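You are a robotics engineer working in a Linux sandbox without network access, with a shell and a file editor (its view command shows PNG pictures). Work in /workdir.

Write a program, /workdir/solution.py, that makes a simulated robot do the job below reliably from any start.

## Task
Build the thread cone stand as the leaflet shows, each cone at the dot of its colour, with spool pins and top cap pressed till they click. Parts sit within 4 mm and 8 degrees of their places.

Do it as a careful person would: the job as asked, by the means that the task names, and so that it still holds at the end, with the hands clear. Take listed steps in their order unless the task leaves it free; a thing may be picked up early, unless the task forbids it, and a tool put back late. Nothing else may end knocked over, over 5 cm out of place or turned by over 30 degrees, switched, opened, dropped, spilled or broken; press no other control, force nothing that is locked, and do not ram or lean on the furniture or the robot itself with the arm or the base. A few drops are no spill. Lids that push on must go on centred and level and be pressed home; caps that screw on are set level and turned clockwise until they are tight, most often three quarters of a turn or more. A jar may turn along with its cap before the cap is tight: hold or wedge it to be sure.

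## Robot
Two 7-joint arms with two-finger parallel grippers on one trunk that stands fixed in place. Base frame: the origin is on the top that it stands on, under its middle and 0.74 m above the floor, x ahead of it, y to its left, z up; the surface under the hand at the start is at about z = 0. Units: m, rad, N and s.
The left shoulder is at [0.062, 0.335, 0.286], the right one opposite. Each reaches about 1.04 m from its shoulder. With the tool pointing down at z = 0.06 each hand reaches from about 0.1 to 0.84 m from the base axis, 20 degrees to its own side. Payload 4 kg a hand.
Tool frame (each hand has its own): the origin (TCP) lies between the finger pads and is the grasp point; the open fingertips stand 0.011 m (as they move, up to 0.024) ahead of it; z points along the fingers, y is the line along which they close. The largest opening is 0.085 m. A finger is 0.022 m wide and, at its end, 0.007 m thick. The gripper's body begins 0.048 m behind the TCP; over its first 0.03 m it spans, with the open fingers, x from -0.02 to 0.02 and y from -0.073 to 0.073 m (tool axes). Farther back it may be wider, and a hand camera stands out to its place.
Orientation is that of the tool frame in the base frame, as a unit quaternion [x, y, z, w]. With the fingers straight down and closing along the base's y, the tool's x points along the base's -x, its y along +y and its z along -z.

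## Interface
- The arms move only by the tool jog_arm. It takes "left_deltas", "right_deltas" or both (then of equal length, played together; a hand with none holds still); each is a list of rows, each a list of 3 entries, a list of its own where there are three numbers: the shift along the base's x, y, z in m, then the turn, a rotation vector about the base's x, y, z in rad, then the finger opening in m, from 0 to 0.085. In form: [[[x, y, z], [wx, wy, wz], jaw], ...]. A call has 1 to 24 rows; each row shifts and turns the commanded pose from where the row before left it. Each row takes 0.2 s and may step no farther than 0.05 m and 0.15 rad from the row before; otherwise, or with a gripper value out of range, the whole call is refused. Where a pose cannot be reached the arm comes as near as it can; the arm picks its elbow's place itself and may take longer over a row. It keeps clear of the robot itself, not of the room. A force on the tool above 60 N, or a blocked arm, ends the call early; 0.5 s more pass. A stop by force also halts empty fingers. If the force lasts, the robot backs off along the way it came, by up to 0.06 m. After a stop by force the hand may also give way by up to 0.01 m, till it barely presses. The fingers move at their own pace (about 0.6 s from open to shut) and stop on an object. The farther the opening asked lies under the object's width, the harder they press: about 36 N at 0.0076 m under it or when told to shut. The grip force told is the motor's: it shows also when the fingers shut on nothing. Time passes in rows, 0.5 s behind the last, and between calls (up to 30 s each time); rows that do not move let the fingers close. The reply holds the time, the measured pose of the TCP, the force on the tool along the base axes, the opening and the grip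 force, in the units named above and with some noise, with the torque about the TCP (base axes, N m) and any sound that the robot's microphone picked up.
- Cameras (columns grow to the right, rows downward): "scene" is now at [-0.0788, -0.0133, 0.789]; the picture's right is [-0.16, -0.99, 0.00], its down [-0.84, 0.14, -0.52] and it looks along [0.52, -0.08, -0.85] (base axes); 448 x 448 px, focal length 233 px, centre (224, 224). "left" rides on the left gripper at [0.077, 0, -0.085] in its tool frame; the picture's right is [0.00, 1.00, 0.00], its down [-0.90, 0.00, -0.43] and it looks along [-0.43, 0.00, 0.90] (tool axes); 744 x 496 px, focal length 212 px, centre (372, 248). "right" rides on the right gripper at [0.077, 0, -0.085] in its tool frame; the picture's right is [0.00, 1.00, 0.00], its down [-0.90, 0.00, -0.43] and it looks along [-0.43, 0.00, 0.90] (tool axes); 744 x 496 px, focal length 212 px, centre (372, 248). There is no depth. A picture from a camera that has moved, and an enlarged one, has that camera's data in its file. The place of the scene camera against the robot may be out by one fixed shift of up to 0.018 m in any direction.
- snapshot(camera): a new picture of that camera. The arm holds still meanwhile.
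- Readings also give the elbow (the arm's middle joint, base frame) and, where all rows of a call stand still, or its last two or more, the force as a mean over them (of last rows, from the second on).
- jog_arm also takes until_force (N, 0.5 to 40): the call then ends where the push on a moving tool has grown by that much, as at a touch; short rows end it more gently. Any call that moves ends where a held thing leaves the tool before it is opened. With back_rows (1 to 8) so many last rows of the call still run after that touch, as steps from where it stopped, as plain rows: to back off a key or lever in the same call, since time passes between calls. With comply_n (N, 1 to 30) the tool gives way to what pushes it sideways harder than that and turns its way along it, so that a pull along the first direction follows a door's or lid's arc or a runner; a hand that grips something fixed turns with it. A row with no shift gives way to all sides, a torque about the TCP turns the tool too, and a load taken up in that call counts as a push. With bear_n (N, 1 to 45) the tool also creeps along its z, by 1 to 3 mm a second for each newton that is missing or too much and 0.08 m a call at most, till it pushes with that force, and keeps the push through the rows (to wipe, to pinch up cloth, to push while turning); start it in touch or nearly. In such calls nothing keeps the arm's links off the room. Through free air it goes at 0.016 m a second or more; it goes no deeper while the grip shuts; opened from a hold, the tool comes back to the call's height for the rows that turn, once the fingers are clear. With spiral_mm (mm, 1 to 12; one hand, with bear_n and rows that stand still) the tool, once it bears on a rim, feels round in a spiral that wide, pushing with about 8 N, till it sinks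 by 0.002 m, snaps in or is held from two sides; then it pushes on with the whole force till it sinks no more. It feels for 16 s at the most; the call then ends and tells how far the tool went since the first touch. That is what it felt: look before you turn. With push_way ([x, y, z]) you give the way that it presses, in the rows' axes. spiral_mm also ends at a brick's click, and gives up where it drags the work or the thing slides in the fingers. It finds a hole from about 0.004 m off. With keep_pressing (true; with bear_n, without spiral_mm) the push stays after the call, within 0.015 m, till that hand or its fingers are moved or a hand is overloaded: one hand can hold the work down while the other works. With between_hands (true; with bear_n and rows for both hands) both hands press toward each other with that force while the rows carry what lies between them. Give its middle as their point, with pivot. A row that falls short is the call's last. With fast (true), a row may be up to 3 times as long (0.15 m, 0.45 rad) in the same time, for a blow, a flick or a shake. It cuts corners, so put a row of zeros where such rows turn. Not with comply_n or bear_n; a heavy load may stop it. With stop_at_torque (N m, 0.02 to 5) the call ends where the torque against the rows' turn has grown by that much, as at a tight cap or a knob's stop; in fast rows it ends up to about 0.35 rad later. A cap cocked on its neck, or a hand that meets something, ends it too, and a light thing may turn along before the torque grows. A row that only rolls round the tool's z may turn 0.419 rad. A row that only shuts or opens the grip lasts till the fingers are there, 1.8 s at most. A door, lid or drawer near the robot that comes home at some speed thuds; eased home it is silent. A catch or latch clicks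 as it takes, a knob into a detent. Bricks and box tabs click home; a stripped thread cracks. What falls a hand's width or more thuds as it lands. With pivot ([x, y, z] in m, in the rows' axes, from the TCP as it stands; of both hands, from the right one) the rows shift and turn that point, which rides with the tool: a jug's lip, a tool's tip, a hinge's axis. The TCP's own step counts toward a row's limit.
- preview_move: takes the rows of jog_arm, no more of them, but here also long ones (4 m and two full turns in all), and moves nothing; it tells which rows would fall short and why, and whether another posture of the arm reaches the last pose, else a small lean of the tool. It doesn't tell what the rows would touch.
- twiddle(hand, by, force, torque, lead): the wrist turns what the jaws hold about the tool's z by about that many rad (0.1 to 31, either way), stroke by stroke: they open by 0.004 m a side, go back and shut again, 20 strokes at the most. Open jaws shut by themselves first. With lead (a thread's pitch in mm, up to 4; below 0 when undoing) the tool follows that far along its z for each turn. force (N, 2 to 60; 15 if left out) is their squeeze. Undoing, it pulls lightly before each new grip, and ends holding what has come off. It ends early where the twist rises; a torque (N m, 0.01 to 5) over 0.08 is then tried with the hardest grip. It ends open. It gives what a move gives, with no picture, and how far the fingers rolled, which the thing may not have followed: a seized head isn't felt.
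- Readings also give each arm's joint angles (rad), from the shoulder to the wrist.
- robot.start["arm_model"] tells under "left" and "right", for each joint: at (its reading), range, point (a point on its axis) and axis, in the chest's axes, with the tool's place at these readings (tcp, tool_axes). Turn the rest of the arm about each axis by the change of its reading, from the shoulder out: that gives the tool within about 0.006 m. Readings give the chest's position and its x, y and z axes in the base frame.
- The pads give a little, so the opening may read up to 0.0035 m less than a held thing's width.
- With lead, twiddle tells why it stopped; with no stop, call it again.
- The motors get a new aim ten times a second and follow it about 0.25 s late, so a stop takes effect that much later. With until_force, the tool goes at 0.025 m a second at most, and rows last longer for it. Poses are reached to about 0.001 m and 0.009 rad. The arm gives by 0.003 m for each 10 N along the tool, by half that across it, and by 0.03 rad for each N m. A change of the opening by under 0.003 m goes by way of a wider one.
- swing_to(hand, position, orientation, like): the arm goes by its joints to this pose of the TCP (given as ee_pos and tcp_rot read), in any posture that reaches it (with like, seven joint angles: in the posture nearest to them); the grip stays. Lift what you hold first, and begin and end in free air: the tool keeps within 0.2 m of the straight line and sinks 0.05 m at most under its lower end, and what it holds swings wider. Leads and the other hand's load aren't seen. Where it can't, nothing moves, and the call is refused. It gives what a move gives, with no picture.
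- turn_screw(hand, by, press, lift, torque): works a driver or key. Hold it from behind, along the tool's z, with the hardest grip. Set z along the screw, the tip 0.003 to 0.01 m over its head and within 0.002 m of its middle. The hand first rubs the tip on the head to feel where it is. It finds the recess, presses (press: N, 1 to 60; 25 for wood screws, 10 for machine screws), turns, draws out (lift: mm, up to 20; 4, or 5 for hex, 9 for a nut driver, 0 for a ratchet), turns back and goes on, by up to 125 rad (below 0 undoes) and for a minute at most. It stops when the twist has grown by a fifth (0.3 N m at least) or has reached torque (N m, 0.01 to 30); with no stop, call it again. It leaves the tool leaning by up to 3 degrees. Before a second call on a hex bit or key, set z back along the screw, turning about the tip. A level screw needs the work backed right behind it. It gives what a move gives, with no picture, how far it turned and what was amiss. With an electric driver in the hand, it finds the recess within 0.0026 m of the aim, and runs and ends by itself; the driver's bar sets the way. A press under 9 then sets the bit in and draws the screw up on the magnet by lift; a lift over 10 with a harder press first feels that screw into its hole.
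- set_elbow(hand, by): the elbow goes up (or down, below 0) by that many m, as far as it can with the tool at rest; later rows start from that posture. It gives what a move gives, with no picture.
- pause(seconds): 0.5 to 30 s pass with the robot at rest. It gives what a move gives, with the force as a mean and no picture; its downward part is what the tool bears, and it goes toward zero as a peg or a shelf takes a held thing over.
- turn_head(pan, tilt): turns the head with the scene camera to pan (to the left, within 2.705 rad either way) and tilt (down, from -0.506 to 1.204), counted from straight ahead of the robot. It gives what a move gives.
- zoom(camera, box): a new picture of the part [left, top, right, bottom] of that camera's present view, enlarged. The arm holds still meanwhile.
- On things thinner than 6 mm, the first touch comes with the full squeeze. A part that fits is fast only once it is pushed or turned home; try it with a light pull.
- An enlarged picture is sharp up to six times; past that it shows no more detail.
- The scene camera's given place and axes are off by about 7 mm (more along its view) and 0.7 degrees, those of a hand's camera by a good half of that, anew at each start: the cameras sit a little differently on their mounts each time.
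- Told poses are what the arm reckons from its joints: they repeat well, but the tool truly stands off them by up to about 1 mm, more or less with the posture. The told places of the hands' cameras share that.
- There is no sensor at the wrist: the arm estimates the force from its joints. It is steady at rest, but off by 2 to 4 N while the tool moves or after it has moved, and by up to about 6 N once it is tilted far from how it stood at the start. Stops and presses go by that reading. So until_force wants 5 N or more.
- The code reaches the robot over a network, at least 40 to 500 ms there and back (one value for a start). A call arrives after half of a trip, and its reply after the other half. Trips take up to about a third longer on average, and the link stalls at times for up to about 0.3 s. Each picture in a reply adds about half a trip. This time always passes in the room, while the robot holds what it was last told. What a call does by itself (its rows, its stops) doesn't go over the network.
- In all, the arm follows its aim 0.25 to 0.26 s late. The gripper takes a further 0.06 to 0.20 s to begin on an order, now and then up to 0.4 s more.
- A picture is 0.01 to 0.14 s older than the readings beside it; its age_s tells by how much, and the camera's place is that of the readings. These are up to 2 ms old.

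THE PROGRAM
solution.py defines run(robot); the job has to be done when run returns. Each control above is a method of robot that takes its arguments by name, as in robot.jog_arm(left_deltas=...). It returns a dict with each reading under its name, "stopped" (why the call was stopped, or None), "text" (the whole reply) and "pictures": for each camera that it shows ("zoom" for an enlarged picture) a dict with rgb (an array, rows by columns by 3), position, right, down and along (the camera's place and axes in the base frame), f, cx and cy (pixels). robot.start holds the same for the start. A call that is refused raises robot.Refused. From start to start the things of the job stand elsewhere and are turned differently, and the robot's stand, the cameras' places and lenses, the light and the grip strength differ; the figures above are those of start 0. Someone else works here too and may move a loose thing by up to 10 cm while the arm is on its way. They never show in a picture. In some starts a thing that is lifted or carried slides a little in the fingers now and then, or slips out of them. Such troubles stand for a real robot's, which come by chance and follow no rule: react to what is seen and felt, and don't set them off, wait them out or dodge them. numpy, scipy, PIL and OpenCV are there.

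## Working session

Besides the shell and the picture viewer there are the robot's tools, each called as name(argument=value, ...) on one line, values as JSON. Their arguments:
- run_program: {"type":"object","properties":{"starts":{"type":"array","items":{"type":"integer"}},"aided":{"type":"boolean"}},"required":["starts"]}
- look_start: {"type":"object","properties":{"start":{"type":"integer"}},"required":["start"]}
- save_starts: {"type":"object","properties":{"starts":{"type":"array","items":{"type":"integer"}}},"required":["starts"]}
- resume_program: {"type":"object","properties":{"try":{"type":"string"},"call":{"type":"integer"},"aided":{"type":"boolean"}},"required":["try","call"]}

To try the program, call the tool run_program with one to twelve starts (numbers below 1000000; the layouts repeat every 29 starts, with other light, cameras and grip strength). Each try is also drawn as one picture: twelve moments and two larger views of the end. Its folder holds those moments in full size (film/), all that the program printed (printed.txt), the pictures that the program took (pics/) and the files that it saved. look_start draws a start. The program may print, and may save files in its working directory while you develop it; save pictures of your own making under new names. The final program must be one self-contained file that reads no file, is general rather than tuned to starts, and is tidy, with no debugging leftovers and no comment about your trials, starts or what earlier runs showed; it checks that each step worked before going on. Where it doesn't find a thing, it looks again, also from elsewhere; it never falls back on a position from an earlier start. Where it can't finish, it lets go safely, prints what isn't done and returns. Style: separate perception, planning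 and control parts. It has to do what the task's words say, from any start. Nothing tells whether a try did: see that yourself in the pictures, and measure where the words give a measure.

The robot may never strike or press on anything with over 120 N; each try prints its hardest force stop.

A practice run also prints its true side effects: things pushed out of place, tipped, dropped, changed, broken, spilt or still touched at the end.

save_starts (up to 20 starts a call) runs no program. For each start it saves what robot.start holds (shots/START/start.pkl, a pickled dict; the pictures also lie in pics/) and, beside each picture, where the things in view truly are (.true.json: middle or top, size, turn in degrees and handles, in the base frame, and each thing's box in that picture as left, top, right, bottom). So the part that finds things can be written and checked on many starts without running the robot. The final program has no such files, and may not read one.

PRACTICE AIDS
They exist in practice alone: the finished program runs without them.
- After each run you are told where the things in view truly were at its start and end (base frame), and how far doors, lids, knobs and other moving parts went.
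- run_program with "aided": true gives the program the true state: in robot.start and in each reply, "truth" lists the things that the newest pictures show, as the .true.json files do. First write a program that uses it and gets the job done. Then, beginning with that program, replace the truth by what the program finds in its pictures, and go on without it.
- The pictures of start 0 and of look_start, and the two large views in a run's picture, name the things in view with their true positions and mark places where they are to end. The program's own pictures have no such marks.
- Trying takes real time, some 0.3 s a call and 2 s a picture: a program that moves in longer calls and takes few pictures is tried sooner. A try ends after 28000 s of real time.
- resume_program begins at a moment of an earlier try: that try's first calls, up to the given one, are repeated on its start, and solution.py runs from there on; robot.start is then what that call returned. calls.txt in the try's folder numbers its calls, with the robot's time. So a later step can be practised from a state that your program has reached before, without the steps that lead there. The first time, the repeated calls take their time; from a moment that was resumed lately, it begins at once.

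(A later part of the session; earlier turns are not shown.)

View /workdir/m1.png

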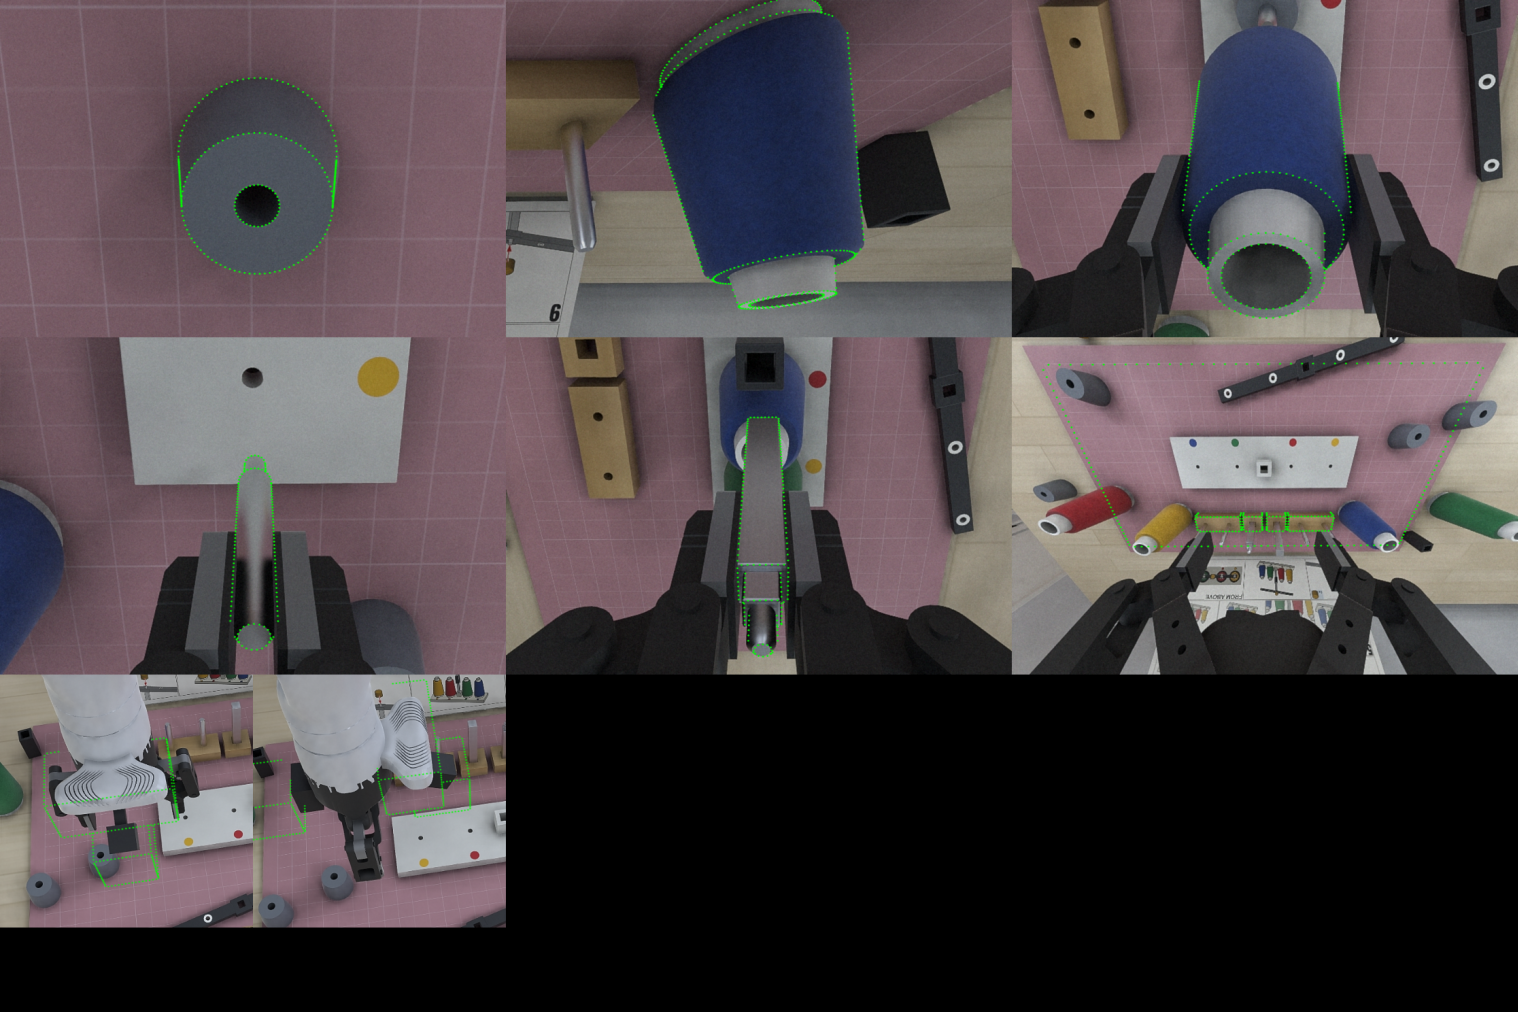

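```bash
cd /workdir && ls -la . src dev runs && wc -l src/* dev/*.py && cat src/a_head.py src/b_geometry.py src/c_shapes.py
```

```text
.:
total 6820
drwxr-xr-x  8 agent agent    4096 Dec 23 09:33 .
drwxr-xr-x 22 root  root     4096 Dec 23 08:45 ..
drwxr-xr-x  2 agent agent    4096 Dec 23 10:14 dev
-rw-r--r--  1 agent agent 1558807 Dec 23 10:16 m1.png
-rw-r--r--  1 agent agent 2893235 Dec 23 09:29 m2.png
-rw-r--r--  1 agent agent 2450157 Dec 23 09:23 m_scene.png
drwxr-xr-x  2 agent agent    4096 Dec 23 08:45 pics
drwxr-xr-x  9 agent agent    4096 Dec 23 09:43 runs
drwxr-xr-x 22 agent agent    4096 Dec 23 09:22 shots
-rw-r--r--  1 agent agent   38128 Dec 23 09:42 solution.py
drwxr-xr-x  2 agent agent    4096 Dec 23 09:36 src
drwxr-xr-x  3 agent agent    4096 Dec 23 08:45 start0

dev:
total 64
drwxr-xr-x 2 agent agent 4096 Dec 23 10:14 .
drwxr-xr-x 8 agent agent 4096 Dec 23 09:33 ..
-rw-r--r-- 1 agent agent 1697 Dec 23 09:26 ba0.py
-rwxr-xr-x 1 agent agent  161 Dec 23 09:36 build.sh
-rw-r--r-- 1 agent agent  363 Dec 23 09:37 cal0.pkl
-rw-r--r-- 1 agent agent 2744 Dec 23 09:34 cols.py
-rw-r--r-- 1 agent agent 6402 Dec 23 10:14 dims.py
-rw-r--r-- 1 agent agent 2104 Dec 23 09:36 exp1.py
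-rw-r--r-- 1 agent agent 4137 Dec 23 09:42 exp2.py
-rw-r--r-- 1 agent agent  941 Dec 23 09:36 exp_base.py
-rw-r--r-- 1 agent agent 1188 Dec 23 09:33 lib.py
-rw-r--r-- 1 agent agent 3299 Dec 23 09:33 meas.py
-rw-r--r-- 1 agent agent  395 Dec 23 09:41 show.py
-rw-r--r-- 1 agent agent  969 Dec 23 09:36 t1.py

runs:
total 36
drwxr-xr-x 9 agent agent 4096 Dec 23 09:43 .
drwxr-xr-x 8 agent agent 4096 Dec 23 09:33 ..
drwxr-xr-x 3 agent agent 4096 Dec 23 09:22 002_start1
drwxr-xr-x 4 agent agent 4096 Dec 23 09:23 003_start0
drwxr-xr-x 4 agent agent 4096 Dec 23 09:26 004_start0
drwxr-xr-x 4 agent agent 4096 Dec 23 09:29 005_start0
drwxr-xr-x 4 agent agent 4096 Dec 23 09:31 006_start0
drwxr-xr-x 4 agent agent 4096 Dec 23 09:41 007_start0
drwxr-xr-x 4 agent agent 4096 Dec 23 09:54 008_start0

src:
total 56
drwxr-xr-x 2 agent agent 4096 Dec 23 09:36 .
drwxr-xr-x 8 agent agent 4096 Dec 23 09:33 ..
-rw-r--r-- 1 agent agent  527 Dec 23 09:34 a_head.py
-rw-r--r-- 1 agent agent 6159 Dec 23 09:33 b_geometry.py
-rw-r--r-- 1 agent agent 3065 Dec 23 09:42 c_shapes.py
-rw-r--r-- 1 agent agent 8584 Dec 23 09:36 d_fit.py
-rw-r--r-- 1 agent agent 4697 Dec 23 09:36 e_colour.py
-rw-r--r-- 1 agent agent 3925 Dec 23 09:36 h_chain.py
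-rw-r--r-- 1 agent agent 6093 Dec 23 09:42 m_control.py
   15 src/a_head.py
  163 src/b_geometry.py
   58 src/c_shapes.py
  167 src/d_fit.py
   93 src/e_colour.py
   76 src/h_chain.py
  140 src/m_control.py
   32 dev/ba0.py
   41 dev/cols.py
   63 dev/dims.py
   34 dev/exp1.py
   47 dev/exp2.py
   15 dev/exp_base.py
   20 dev/lib.py
   35 dev/meas.py
    6 dev/show.py
   15 dev/t1.py
 1020 total
"""Builds the thread cone stand of the leaflet.

The file has five parts: geometry (poses, solids, the parts' shapes), perception (pictures to
poses), planning (reach, clearance, choice of grasps), control (the arms) and the job itself.
Lengths are in metres and angles in radians; poses are in the base frame unless named otherwise.
"""
import functools
import itertools

import cv2
import numpy as np
from scipy.optimize import least_squares
from scipy.spatial import ConvexHull
from scipy.spatial.transform import Rotation

# ======================================================================================
# Geometry
# ======================================================================================

X, Y, Z = np.eye(3)


def unit(v):
    return np.asarray(v, float) / max(np.linalg.norm(v), 1e-12)


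def rot(rotvec):
    return Rotation.from_rotvec(rotvec).as_matrix()


def rotvec_of(matrix):
    return Rotation.from_matrix(matrix).as_rotvec()


def rot_between(a, b):
    """The least rotation that takes the unit vector a to the unit vector b."""
    axis = np.cross(a, b)
    if np.linalg.norm(axis) < 1e-9:
        return np.eye(3) if a @ b > 0 else rot(np.pi * unit(np.cross(a, X if abs(a[0]) < 0.9 else Y)))
    return rot(unit(axis) * np.arctan2(np.linalg.norm(axis), a @ b))


def wrap(angle, period=2 * np.pi):
    return (angle + period / 2) % period - period / 2


class Pose:
    """A place p and an orientation R, whose columns are the frame's axes."""

    def __init__(self, p=(0, 0, 0), R=None):
        self.p = np.array(p, float)
        self.R = np.eye(3) if R is None else np.array(R, float)

    def __matmul__(self, other):
        return Pose(self.p + self.R @ other.p, self.R @ other.R)

    def inverse(self):
        return Pose(-self.p @ self.R, self.R.T)

    def to_world(self, points):
        return np.asarray(points) @ self.R.T + self.p

    def to_local(self, points):
        return (np.asarray(points) - self.p) @ self.R

    def shifted(self, by):
        return Pose(self.p + by, self.R)

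    def at_height(self, z):
        return Pose([self.p[0], self.p[1], z], self.R)

    @property
    def axis(self):
        return self.R[:, 2]

    @property
    def tilt(self):
        return np.arccos(np.clip(self.R[2, 2], -1, 1))

    @property
    def yaw(self):
        return np.arctan2(self.R[1, 0], self.R[0, 0])


def upright(p, yaw=0.0):
    return Pose(p, rot(Z * yaw))


def circle(radius, z, count=24, centre=(0, 0)):
    a = np.arange(count) * 2 * np.pi / count
    return np.c_[centre[0] + radius * np.cos(a), centre[1] + radius * np.sin(a), np.full(count, z)]


def rectangle(hx, hy, z, centre=(0, 0)):
    return np.array([[centre[0] + sx * hx, centre[1] + sy * hy, z]
                     for sx, sy in ((-1, -1), (1, -1), (1, 1), (-1, 1))])


def outline(corners):
    """The sides of a closed polygon, as pairs of end points."""
    return list(zip(corners, np.roll(corners, -1, axis=0)))


class Solid:
    """A convex body, with the straight edges and the cone walls that show in a picture."""

    def __init__(self, corners, lines=(), rings=(), walls=()):
        self.corners = np.asarray(corners, float)
        self.planes = np.unique(ConvexHull(self.corners).equations.round(7), axis=0)
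        self.lines, self.rings, self.walls = list(lines), list(rings), list(walls)

    def distance(self, points):
        """A lower bound of each point's distance from the body; below 0 inside it."""
        return (points @ self.planes[:, :3].T + self.planes[:, 3]).max(axis=-1)

    def hides(self, points, eye, skin):
        """Whether the body, grown by skin, lies between each point and the eye."""
        start = points @ self.planes[:, :3].T + self.planes[:, 3] - skin
        slope = (eye - points) @ self.planes[:, :3].T
        cross = -start / np.where(np.abs(slope) < 1e-12, 1e-12, slope)
        enter = np.where(slope < 0, cross, 0).max(axis=1).clip(0)
        leave = np.where(slope >= 0, cross, 1).min(axis=1).clip(None, 1)
        return enter < leave


def block(hx, hy, z0, z1, centre=(0, 0)):
    low, high = rectangle(hx, hy, z0, centre), rectangle(hx, hy, z1, centre)
    return Solid(np.r_[low, high], lines=outline(low) + outline(high) + list(zip(low, high)))


def turned(profile, rims=(0, -1)):
    """A convex body of revolution from (radius, z) pairs; rims lists the ones with a sharp edge."""
    return Solid(np.concatenate([circle(r, z) for r, z in profile]),
                 rings=[(*profile[i], 0, 0) for i in rims], walls=list(zip(profile, profile[1:])))


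class Shape:
    """A rigid thing: solids and marks (circles and lines on their faces), z up from its foot."""

    def __init__(self, solids, rings=(), lines=()):
        self.solids = solids
        self.rings = [r for s in solids for r in s.rings] + list(rings)
        self.lines = [line for s in solids for line in s.lines] + list(lines)
        self.walls = [w for s in solids for w in s.walls]
        self.corners = np.concatenate([s.corners for s in solids])
        self.height = self.corners[:, 2].max()
        self.middle = Z * self.height / 2
        self.radius = np.linalg.norm(self.corners - self.middle, axis=1).max()

    def edges(self, eye, spacing):
        """Points along the edges that show from the eye (own frame), and their directions."""
        lines = list(self.lines)
        for (r0, z0), (r1, z1) in self.walls:
            cosine = (r0 + (r1 - r0) * (eye[2] - z0) / (z1 - z0)) / max(np.hypot(*eye[:2]), 1e-9)
            if abs(cosine) < 1:
                for a in np.arctan2(eye[1], eye[0]) + np.array([-1, 1]) * np.arccos(cosine):
                    out = np.array([np.cos(a), np.sin(a), 0])
                    lines.append((r0 * out + z0 * Z, r1 * out + z1 * Z))
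        points, directions = [], []
        for a, b in lines:
            count = int(np.clip(np.linalg.norm(b - a) / spacing, 2, 40))
            points.append(a + np.outer((np.arange(count) + 0.7) / (count + 0.4), b - a))
            directions.append(np.tile(unit(b - a), (count, 1)))
        for r, z, x, y in self.rings:
            ring = circle(r, z, int(np.clip(2 * np.pi * r / spacing, 12, 90)), (x, y))
            points.append(ring)
            directions.append(np.cross(Z, ring - [x, y, z]) / r)
        points, directions = np.concatenate(points), np.concatenate(directions)
        shown = ~self.hides(points, eye, -0.00005)
        return points[shown], directions[shown]

    def hides(self, points, eye, skin):
        return np.any([s.hides(points, eye, skin) for s in self.solids], axis=0)

    def distance(self, points):
        return np.min([s.distance(points) for s in self.solids], axis=0)


MAT_TOP = 0.006
COLOURS = ("yellow", "red", "green", "blue")

# The base plate: its origin is under the mast socket, x runs along the row of holes and y points
# away from the coloured dots.
PLATE_TOP = 0.018
SOCKET_TOP = 0.044
HOLES_X = (-0.118, -0.048, 0.048, 0.118)
DOTS_Y = -0.039
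PLATE = Shape([block(0.156, 0.044, 0, PLATE_TOP, (0, -0.003)), block(0.012, 0.012, PLATE_TOP - 0.001, SOCKET_TOP)],
              rings=[(r, PLATE_TOP, x, y) for x in HOLES_X for r, y in ((0.0034, 0), (0.0066, DOTS_Y))],
              lines=outline(rectangle(0.0064, 0.0064, SOCKET_TOP)))

PIN = Shape([turned([(0.0045, 0.012), (0.0045, 0.071), (0.003, 0.075)], rims=(0, 2)),
             turned([(0.002, 0.0), (0.003, 0.002), (0.003, 0.013)], rims=(0,))])
HOLDER = Shape([turned([(0.020, 0), (0.016, 0.034)])], rings=[(0.0048, 0.034, 0, 0), (0.0048, 0, 0, 0)])
CONE = Shape([turned([(0.0275, 0.008), (0.0295, 0.013), (0.0215, 0.094), (0.0195, 0.098)]),
              turned([(0.025, 0), (0.0128, 0.112)])], rings=[(0.010, 0.112, 0, 0)])
LOWER_MAST = Shape([block(0.006, 0.006, 0, 0.105)])
JOINER = Shape([block(0.01, 0.01, 0, 0.048)],
               lines=outline(rectangle(0.006, 0.006, 0.048)) + outline(rectangle(0.006, 0.006, 0)))
UPPER_MAST = Shape([block(0.006, 0.006, 0, 0.085), block(0.0042, 0.0042, 0.084, 0.094),
                    turned([(0.003, 0.093), (0.003, 0.101), (0.002, 0.103)], rims=(2,))])
BAR = Shape([block(0.012, 0.011, 0, 0.01), block(0.132, 0.008, 0.0005, 0.0095)],
            rings=[(0.0055, z, x, 0) for x in HOLES_X for z in (0, 0.01)],
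            lines=outline(rectangle(0.0047, 0.0047, 0.01)))
CAP = Shape([turned([(0.01, 0), (0.01, 0.013), (0.008, 0.016)], rims=(0,))], rings=[(0.0032, 0, 0, 0)])


def prism(half_x, profile):
    return Solid([(x, y, z) for x in (-half_x, half_x) for y, z in profile])


def fingertip_reach(opening):
    """How far the fingertips stand ahead of the TCP."""
    return np.sqrt(0.057 ** 2 - (opening / 2 - 0.006) ** 2) - 0.0328


@functools.lru_cache(maxsize=None)
def hand_shape(millimetres):
    """The gripper with its wrist and camera in the tool frame; the first two solids are the pads."""
    gap, tip = millimetres / 2000, fingertip_reach(millimetres / 1000)
    pad = [(gap, tip), (gap + 0.0075, tip), (gap + 0.014, tip - 0.0375), (gap, tip - 0.0375)]
    links = [(gap, tip - 0.037), (gap + 0.016, tip - 0.034), (gap + 0.03, tip - 0.041),
             (0.072, -0.052), (0.073, -0.08), (0, -0.08), (0, -0.048)]
    solids = [prism(half, [(side * y, z) for y, z in profile])
              for half, profile in ((0.011, pad), (0.02, links)) for side in (-1, 1)]
    solids.append(Solid(np.r_[circle(0.04, -0.078, 12), circle(0.05, -0.13, 12), circle(0.05, -0.3, 12)]))
    solids += [block(0.027, 0.024, -0.125, -0.07, (side * 0.08, 0)) for side in (-1, 1)]
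    solids.append(block(0.025, 0.05, -0.18, -0.125, (0.055, 0)))
    return Shape(solids)


def hand_screen(opening, tool):
    """What a hand hides from its own camera."""
    return Shape(hand_shape(round(opening * 1000)).solids[:5]), tool
```

```bash
cd /workdir && cat src/d_fit.py src/e_colour.py src/h_chain.py
```

```text
# ======================================================================================
# Perception
# ======================================================================================

class View:
    """One picture with its camera; screens are (shape, pose) pairs that stand in its way."""

    def __init__(self, picture, mount=None, screens=()):
        axes = np.array([picture["right"], picture["down"], picture["along"]], float).T
        self.told = Pose(picture["position"], Rotation.from_matrix(axes).as_matrix())
        self.pose = self.told @ (mount or Pose())
        self.f = float(picture["f"])
        self.centre = np.array([picture["cx"], picture["cy"]]) - 0.5
        self.rgb = np.asarray(picture["rgb"], np.uint8)
        self.size = np.array(self.rgb.shape[1::-1])
        self.screens = list(screens)
        self.tone = np.log(cv2.GaussianBlur(self.rgb.astype(np.float32), (0, 0), 0.8) + 25)

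    def project(self, points):
        q = self.pose.to_local(points)
        return self.centre + self.f * q[..., :2] / np.maximum(q[..., 2:], 1e-3)

    def rays(self, pixels):
        flat = (np.asarray(pixels, float) - self.centre) / self.f
        return np.concatenate([flat, np.ones_like(flat[..., :1])], axis=-1) @ self.pose.R.T

    def on_level(self, pixels, z):
        """Where the pixels' rays meet the level plane at height z."""
        rays = self.rays(pixels)
        return self.pose.p + rays * (z - self.pose.p[2]) / np.minimum(rays[..., 2:], -1e-3)

    def scale(self, point):
        """Pixels per metre at a point."""
        return self.f / max(self.pose.to_local(point)[2], 0.02)

    def shows(self, points, screens=(), margin=3):
        """Which points are inside the picture and behind no screen."""
        pixels = self.project(points)
        shown = ((pixels > margin) & (pixels < self.size - margin)).all(axis=1)
        for shape, pose in [*self.screens, *screens]:
            if shown.any():
                shown[shown] = ~shape.hides(pose.to_local(points[shown]), pose.to_local(self.pose.p), 0.0)
        return shown


class EdgeSearch:
    """The colour steps that one view has across the edges of a shape at an expected pose."""

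    def __init__(self, view, shape, pose, pivot, reach, screens):
        scale = view.scale(pose.to_world(shape.middle))
        local, along = shape.edges(pose.to_local(view.pose.p), max(6 / scale, shape.radius / 40))
        points, along = pose.to_world(local), along @ pose.R.T
        pixels = view.project(points)
        tangent = (view.project(points + 1e-4 * along) - pixels) / (1e-4 * scale)
        length = np.linalg.norm(tangent, axis=1)
        keep = view.shows(points, screens, 5) & (length > 0.12)
        self.total, self.scale = len(points), scale
        self.points, self.pixels = points[keep], pixels[keep]
        tangent = tangent[keep] / length[keep, None]
        self.normal = tangent[:, ::-1] * [1, -1]
        shifts = np.array([((view.project(self.points + 1e-5 * axis) - self.pixels) * self.normal).sum(axis=1)
                           for axis in np.eye(3)]).T / 1e-5
        self.jacobian = np.c_[shifts, np.cross(self.points - pivot, shifts)]
        self.half = int(np.clip(reach * scale, 4, 110)) + 3
        self.steps = self._steps(view, tangent) if keep.any() else np.zeros((0, 2 * self.half + 1))

    def _steps(self, view, tangent):
        offsets = np.arange(-self.half - 3, self.half + 4)
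        line = self.pixels[:, None] + offsets[None, :, None] * self.normal[:, None]
        profile = np.mean([cv2.remap(view.tone, (line + side * tangent[:, None]).astype(np.float32), None,
                                     cv2.INTER_LINEAR, borderMode=cv2.BORDER_REPLICATE)
                           for side in (-2, 0, 2)], axis=0)
        step = (profile[:, 4:-2] - profile[:, 2:-4] + 0.5 * (profile[:, 5:-1] - profile[:, 1:-5])) / 1.5
        grey = step.mean(axis=2, keepdims=True)
        return np.sqrt(grey[..., 0] ** 2 + 2 * ((step - grey) ** 2).sum(axis=2))

    def peaks(self):
        """For each edge point and whole offset: the strength (0 to 1) and true offset of a step."""
        before, here, after = self.steps[:, :-2], self.steps[:, 1:-1], self.steps[:, 2:]
        strength = np.where((here > before) & (here >= after), here ** 2 / (here ** 2 + 0.07 ** 2), 0)
        fraction = (after - before) / np.maximum(2 * (2 * here - before - after), 1e-9)
        return strength, np.arange(1 - self.half, self.half) + fraction.clip(-0.5, 0.5)


class Fit:
    """A fitted pose; support is the share of the shown edges that the pictures bear out."""

    def __init__(self, pose, support, shown):
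        self.pose, self.support, self.shown = pose, support, shown


def search_offset(searches, basis, rng):
    """The change of pose, in units of its prior, that brings most edges onto colour steps."""
    best = np.zeros((1, basis.shape[1]))
    peaks = [s.peaks()[0].astype(np.float32) for s in searches]
    gains = [s.jacobian @ basis for s in searches]
    for spread, count, kept in ((1.0, 1500, 30), (0.3, 900, 15), (0.1, 600, 8), (0.04, 400, 1)):
        trials = best[rng.integers(len(best), size=count)] + spread * rng.normal(size=(count, best.shape[1]))
        trials = np.r_[best, trials]
        score = -0.004 * sum(map(len, peaks)) * (trials ** 2).sum(axis=1)
        for search, strength, gain in zip(searches, peaks, gains):
            width = max(1.2, 0.2 * spread * np.median(np.linalg.norm(gain, axis=1)))
            near = strength.copy()
            for k in range(1, min(int(2.5 * width) + 1, strength.shape[1])):
                weight = np.exp(-0.5 * (k / width) ** 2)
                near[:, k:] = np.maximum(near[:, k:], weight * strength[:, :-k])
                near[:, :-k] = np.maximum(near[:, :-k], weight * strength[:, k:])
            near = np.pad(near, ((0, 0), (1, 1)))
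            index = np.rint(trials @ gain.T + search.half).astype(int).clip(0, near.shape[1] - 1)
            score += near[np.arange(len(near)), index].sum(axis=1)
        best = trials[np.argsort(-score)[:kept]]
    return best[0]


def settle_offset(searches, basis, offset, noise):
    """Weighted least squares on the nearest colour steps; offset is the change made so far."""
    change = np.zeros_like(offset)
    peaks = [s.peaks() for s in searches]
    for width in (2.5, 1.5, 1.2):
        normal, rhs, held = np.eye(len(offset)), -offset.copy(), 0.0
        for search, (strength, place) in zip(searches, peaks):
            gain = search.jacobian @ basis
            blur = max(width, 0.00012 * width * search.scale)
            match = strength * np.exp(-0.5 * ((place - (gain @ change)[:, None]) / blur) ** 2)
            rows, nearest = np.arange(len(match)), match.argmax(axis=1)
            weight = match[rows, nearest] / (0.4 ** 2 + (noise * search.scale) ** 2) * min(1, 25 / len(rows))
            normal += gain.T @ (gain * weight[:, None])
            rhs += gain.T @ (weight * place[rows, nearest])
            held += match[rows, nearest].sum()
        change = np.linalg.solve(normal, rhs)
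    return change, held


def fit_shape(shape, pose, views, spread, axes=None, pivot=None, screens=(), noise=0.0001):
    """Fits a shape's edges to the views, starting from pose.

    spread is how far it may be off: three shifts along the axes, three turns about them through
    the pivot. What has a spread of 0 is held fixed.
    """
    spread = np.asarray(spread, float)
    axes = np.eye(3) if axes is None else axes
    pivot = pose.to_world(shape.middle) if pivot is None else pivot
    basis = (np.kron(np.eye(2), axes) * spread)[:, spread > 0]
    offset = np.zeros(basis.shape[1])
    reach = 2.5 * max(spread[:3].max(), spread[3:].max() * shape.radius)
    rng = np.random.default_rng(0)

    def moved():
        change = basis @ offset
        turn = rot(change[3:])
        return Pose(pivot + change[:3] + turn @ (pose.p - pivot), turn @ pose.R), pivot + change[:3]

    for stage in range(5):
        searches = [EdgeSearch(v, shape, *moved(), reach if stage == 0 else 0.001, screens) for v in views]
        total = sum(s.total for s in searches)
        searches = [s for s in searches if len(s.points) >= 6]
        if not searches:
            return Fit(pose, 0.0, 0.0)
        if stage == 0:
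            offset = search_offset(searches, basis, rng)
        else:
            change, held = settle_offset(searches, basis, offset, noise)
            offset = offset + change
    count = sum(len(s.points) for s in searches)
    return Fit(moved()[0], held / count, count / total)


def mat_colour(rgb):
    """The pink mat's colour in a picture, or None where too little of it shows."""
    colour = cv2.blur(rgb, (3, 3))[::2, ::2].astype(np.float32) + 4
    red, green, blue = np.log(colour).transpose(2, 0, 1)
    magenta = red + blue - 2 * green
    pink = (magenta > 0.2) & (magenta < 0.52) & (red - blue > 0) & (red - blue < 0.47) & (colour[..., 0] > 55)
    pink = cv2.erode(pink.astype(np.uint8), np.ones((3, 3), np.uint8)) > 0
    if pink.mean() < 0.01:
        return None
    colour = colour[pink]
    light = colour.sum(axis=1)
    return np.median(colour[light >= np.percentile(light, 40)], axis=0)


def colour_masks(view, reference):
    """Sorts the pixels by material; colours count relative to the mat's, which cancels the cast."""
    tone = np.log((cv2.GaussianBlur(view.rgb.astype(np.float32), (0, 0), 0.8) + 4) / reference)
    light, red, blue = tone.mean(axis=2), tone[..., 0] - tone[..., 1], tone[..., 2] - tone[..., 1]
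    neutral = (red > -0.42) & (red < -0.11) & (np.abs(blue) < 0.13)
    return {
        "mat": (np.abs(red) < 0.13) & (np.abs(blue) < 0.11) & (light > -0.7),
        "yellow": (blue < -0.58) & (np.abs(red + 0.03) < 0.14),
        "red": (red > 0.3) & (blue > -0.22),
        "green": (red < -0.48) & (blue < -0.2),
        "blue": (red < -0.25) & (blue > 0.2),
        "brass": (blue < -0.42) & (np.abs(red + 0.03) < 0.2) & (light > -1.1),
        "wood": (blue < -0.24) & (blue > -0.6) & (np.abs(red + 0.06) < 0.11),
        "grey": neutral & (blue - red > 0.12) & (light > -0.85) & (light < 0.12),
        "black": (light < -0.5) & (red > -0.5) & (red < 0) & (np.abs(blue) < 0.2),
        "white": neutral & (light > 0.05),
    }


def blobs(mask, least=4):
    """The connected patches of a mask, as (centre, area, box as left, top, width, height)."""
    count, _, stats, centres = cv2.connectedComponentsWithStats(mask.astype(np.uint8))
    return [(centres[i], stats[i, 4], stats[i, :4]) for i in range(1, count) if stats[i, 4] >= least]


def seen_area(view, pixel, area, z):
    """The level area at height z that so many pixels cover."""
    middle, right, below = view.on_level(pixel + np.array([[0, 0], [1, 0], [0, 1]]), z)
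    return area * abs(np.cross(right - middle, below - middle)[2])


def find_plate(view):
    """The plate's pose and the colours of its dots in the order of HOLES_X, or None."""
    top = MAT_TOP + PLATE_TOP
    dots = [[view.on_level(centre, top) for centre, area, _ in blobs(view.masks[colour])
             if 0.3 < seen_area(view, centre, area, top) / (np.pi * 0.0066 ** 2) < 2.2][:12] for colour in COLOURS]
    best = None
    for row in map(np.array, itertools.product(*dots)):
        middle = row.mean(axis=0)
        along = unit(row[np.linalg.norm(row - middle, axis=1).argmax()] - middle)
        order = np.argsort((row - middle) @ along)
        if np.abs(row[order] - middle - np.outer(HOLES_X, along)).max() > 0.008:
            continue
        for sign in (1, -1):
            pose = upright(middle - PLATE_TOP * Z, np.arctan2(sign * along[1], sign * along[0]))
            pose = pose.shifted(-DOTS_Y * pose.R[:, 1])
            fit = fit_shape(PLATE, pose, [view], [0.003, 0.003, 0.003, 0, 0, 0.01])
            if fit.support > 0.35 and (best is None or fit.support > best[0].support):
                best = fit, [COLOURS[i] for i in order[::sign]]
    return best and (best[0].pose.at_height(MAT_TOP), best[1])


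def calibrate(views, plate):
    """A hand camera's true place on its mount and the plate's pose, from views of the plate."""
    marks = np.array([(x, y, PLATE_TOP) for x in HOLES_X for y in (0, DOTS_Y)])
    seen = []
    for view in views:
        fit = fit_shape(PLATE, plate, [view], [0.005, 0.005, 0.005, 0.005, 0.005, 0.02])
        fit = fit_shape(PLATE, fit.pose, [view], [0.001, 0.001, 0.001, 0.01, 0.01, 0.005])
        if fit.support > 0.4 and fit.shown > 0.5:
            seen.append((view, view.project(fit.pose.to_world(marks))))
    if len(seen) < 2:
        return None

    def poses(x):
        return Pose(x[:3], rot(x[3:6])), upright(plate.p + [x[6], x[7], 0], plate.yaw + x[8])

    def misfit(x):
        mount, base = poses(x)
        slack = x[9:].reshape(-1, 6)
        errors = [x[:3] / 0.004, x[3:6] / 0.008, (slack / ([0.0003] * 3 + [0.0008] * 3)).ravel()]
        for (view, pixels), give in zip(seen, slack):
            q = (view.told @ mount @ Pose(give[:3], rot(give[3:]))).to_local(base.to_world(marks))
            errors.append((view.centre + view.f * q[:, :2] / q[:, 2:] - pixels).ravel() / 0.2)
        return np.concatenate(errors)

    return poses(least_squares(misfit, np.zeros(9 + 6 * len(seen)), x_scale=0.001).x)


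# ======================================================================================
# Planning
# ======================================================================================

DOWN = np.diag([-1.0, 1.0, -1.0])
CAMERA_PLACE = np.array([0.077, 0, -0.0843])
CAMERA = Pose(CAMERA_PLACE, rot(-0.4452 * Y) @ rot(np.pi / 2 * Z))


def tool_turn(yaw, pitch=0.0):
    """Fingers down, closing along y turned by yaw; a pitch above 0 lowers the camera's side."""
    return rot(Z * yaw) @ rot(-Y * pitch) @ DOWN


class Chain:
    """An arm's kinematics, for many postures at once."""

    def __init__(self, model, chest):
        self.rest = np.array(model["at"])
        self.limits = np.array(model["range"])
        self.points = chest.to_world(model["point"])
        self.axes = np.array(model["axis"]) @ chest.R.T
        self.axes /= np.linalg.norm(self.axes, axis=1, keepdims=True)
        self.tool = chest @ Pose(model["tcp"], Rotation.from_matrix(np.array(model["tool_axes"]).T).as_matrix())
        self.shoulder = self.points[1]
        self.wrist_length = np.linalg.norm(self.points[5] - self.tool.p)

    def forward(self, q):
        """For rows of joint angles: the tool's places and turns, the joints' points and axes."""
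        R, p = np.tile(np.eye(3), (len(q), 1, 1)), np.zeros((len(q), 3))
        points, axes = [], []
        for point, axis, angle in zip(self.points, self.axes, (q - self.rest).T):
            points.append(p + R @ point)
            axes.append(R @ axis)
            R = R @ rot(np.outer(angle, axis))
            p = points[-1] - R @ point
        return p + R @ self.tool.p, R @ self.tool.R, np.stack(points, 1), np.stack(axes, 1)

    def solve(self, poses):
        """Elbow-up joint angles for the poses, whether they are reached, and the joints' points.

        The last joint comes back within half a turn of 0 and is not held against its limit.
        """
        p, R = np.array([pose.p for pose in poses]), np.array([pose.R for pose in poses])
        wrist = p - self.wrist_length * R[:, :, 2] - self.shoulder
        span = np.linalg.norm(wrist, axis=1)
        upper, fore = np.linalg.norm(self.points[[3, 5]] - self.points[[1, 3]], axis=1)
        bend = np.arccos(np.clip((span ** 2 - upper ** 2 - fore ** 2) / (2 * upper * fore), -1, 0.98))
        lean = np.arccos(wrist[:, 2] / span) - np.arctan2(fore * np.sin(bend), upper + fore * np.cos(bend))
        q = np.zeros((len(p), 7))
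        q[:, 0] = np.arctan2(wrist[:, 1], wrist[:, 0]) * self.axes[0, 2]
        q[:, 1], q[:, 3] = lean, bend
        _, _, _, axes = self.forward(q)
        forearm = axes[:, 4] * np.sign(self.axes[4] @ (self.points[5] - self.points[3]))
        q[:, 5] = np.arccos(np.clip((forearm * R[:, :, 2]).sum(axis=1), -1, 1))
        q[:, 4] = signed_angle(axes[:, 5], np.cross(forearm, R[:, :, 2]), axes[:, 4])
        _, turn, _, axes = self.forward(q)
        q[:, 6] = signed_angle(turn[:, :, 0], R[:, :, 0], axes[:, 6])
        free = [0, 1, 3, 4, 5, 6]
        for _ in range(5):
            place, turn, points, axes = self.forward(q)
            error = np.c_[p - place, 0.3 * rotvec_of(R @ turn.transpose(0, 2, 1))]
            gain = np.concatenate([np.cross(axes, place[:, None] - points), 0.3 * axes], axis=2)[:, free]
            step = np.linalg.solve(gain @ gain.transpose(0, 2, 1) + 1e-5 * np.eye(6), gain @ error[..., None])
            q[:, free] += step[..., 0].clip(-0.3, 0.3)
        q[:, 6] = wrap(q[:, 6])
        inside = (q[:, :6] > self.limits[:6, 0] + 0.06) & (q[:, :6] < self.limits[:6, 1] - 0.06)
        reached = (np.abs(error).max(axis=1) < 0.002) & inside.all(axis=1)
        return q, reached & (q[:, 3] > 0.3) & (q[:, 5] > 0.22) & (np.abs(q[:, 4]) < 2.2), points


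def signed_angle(a, b, about):
    """Row by row, the angle from a to b about the given axes."""
    return np.arctan2((np.cross(a, b) * about).sum(axis=1), (a * b).sum(axis=1))
```

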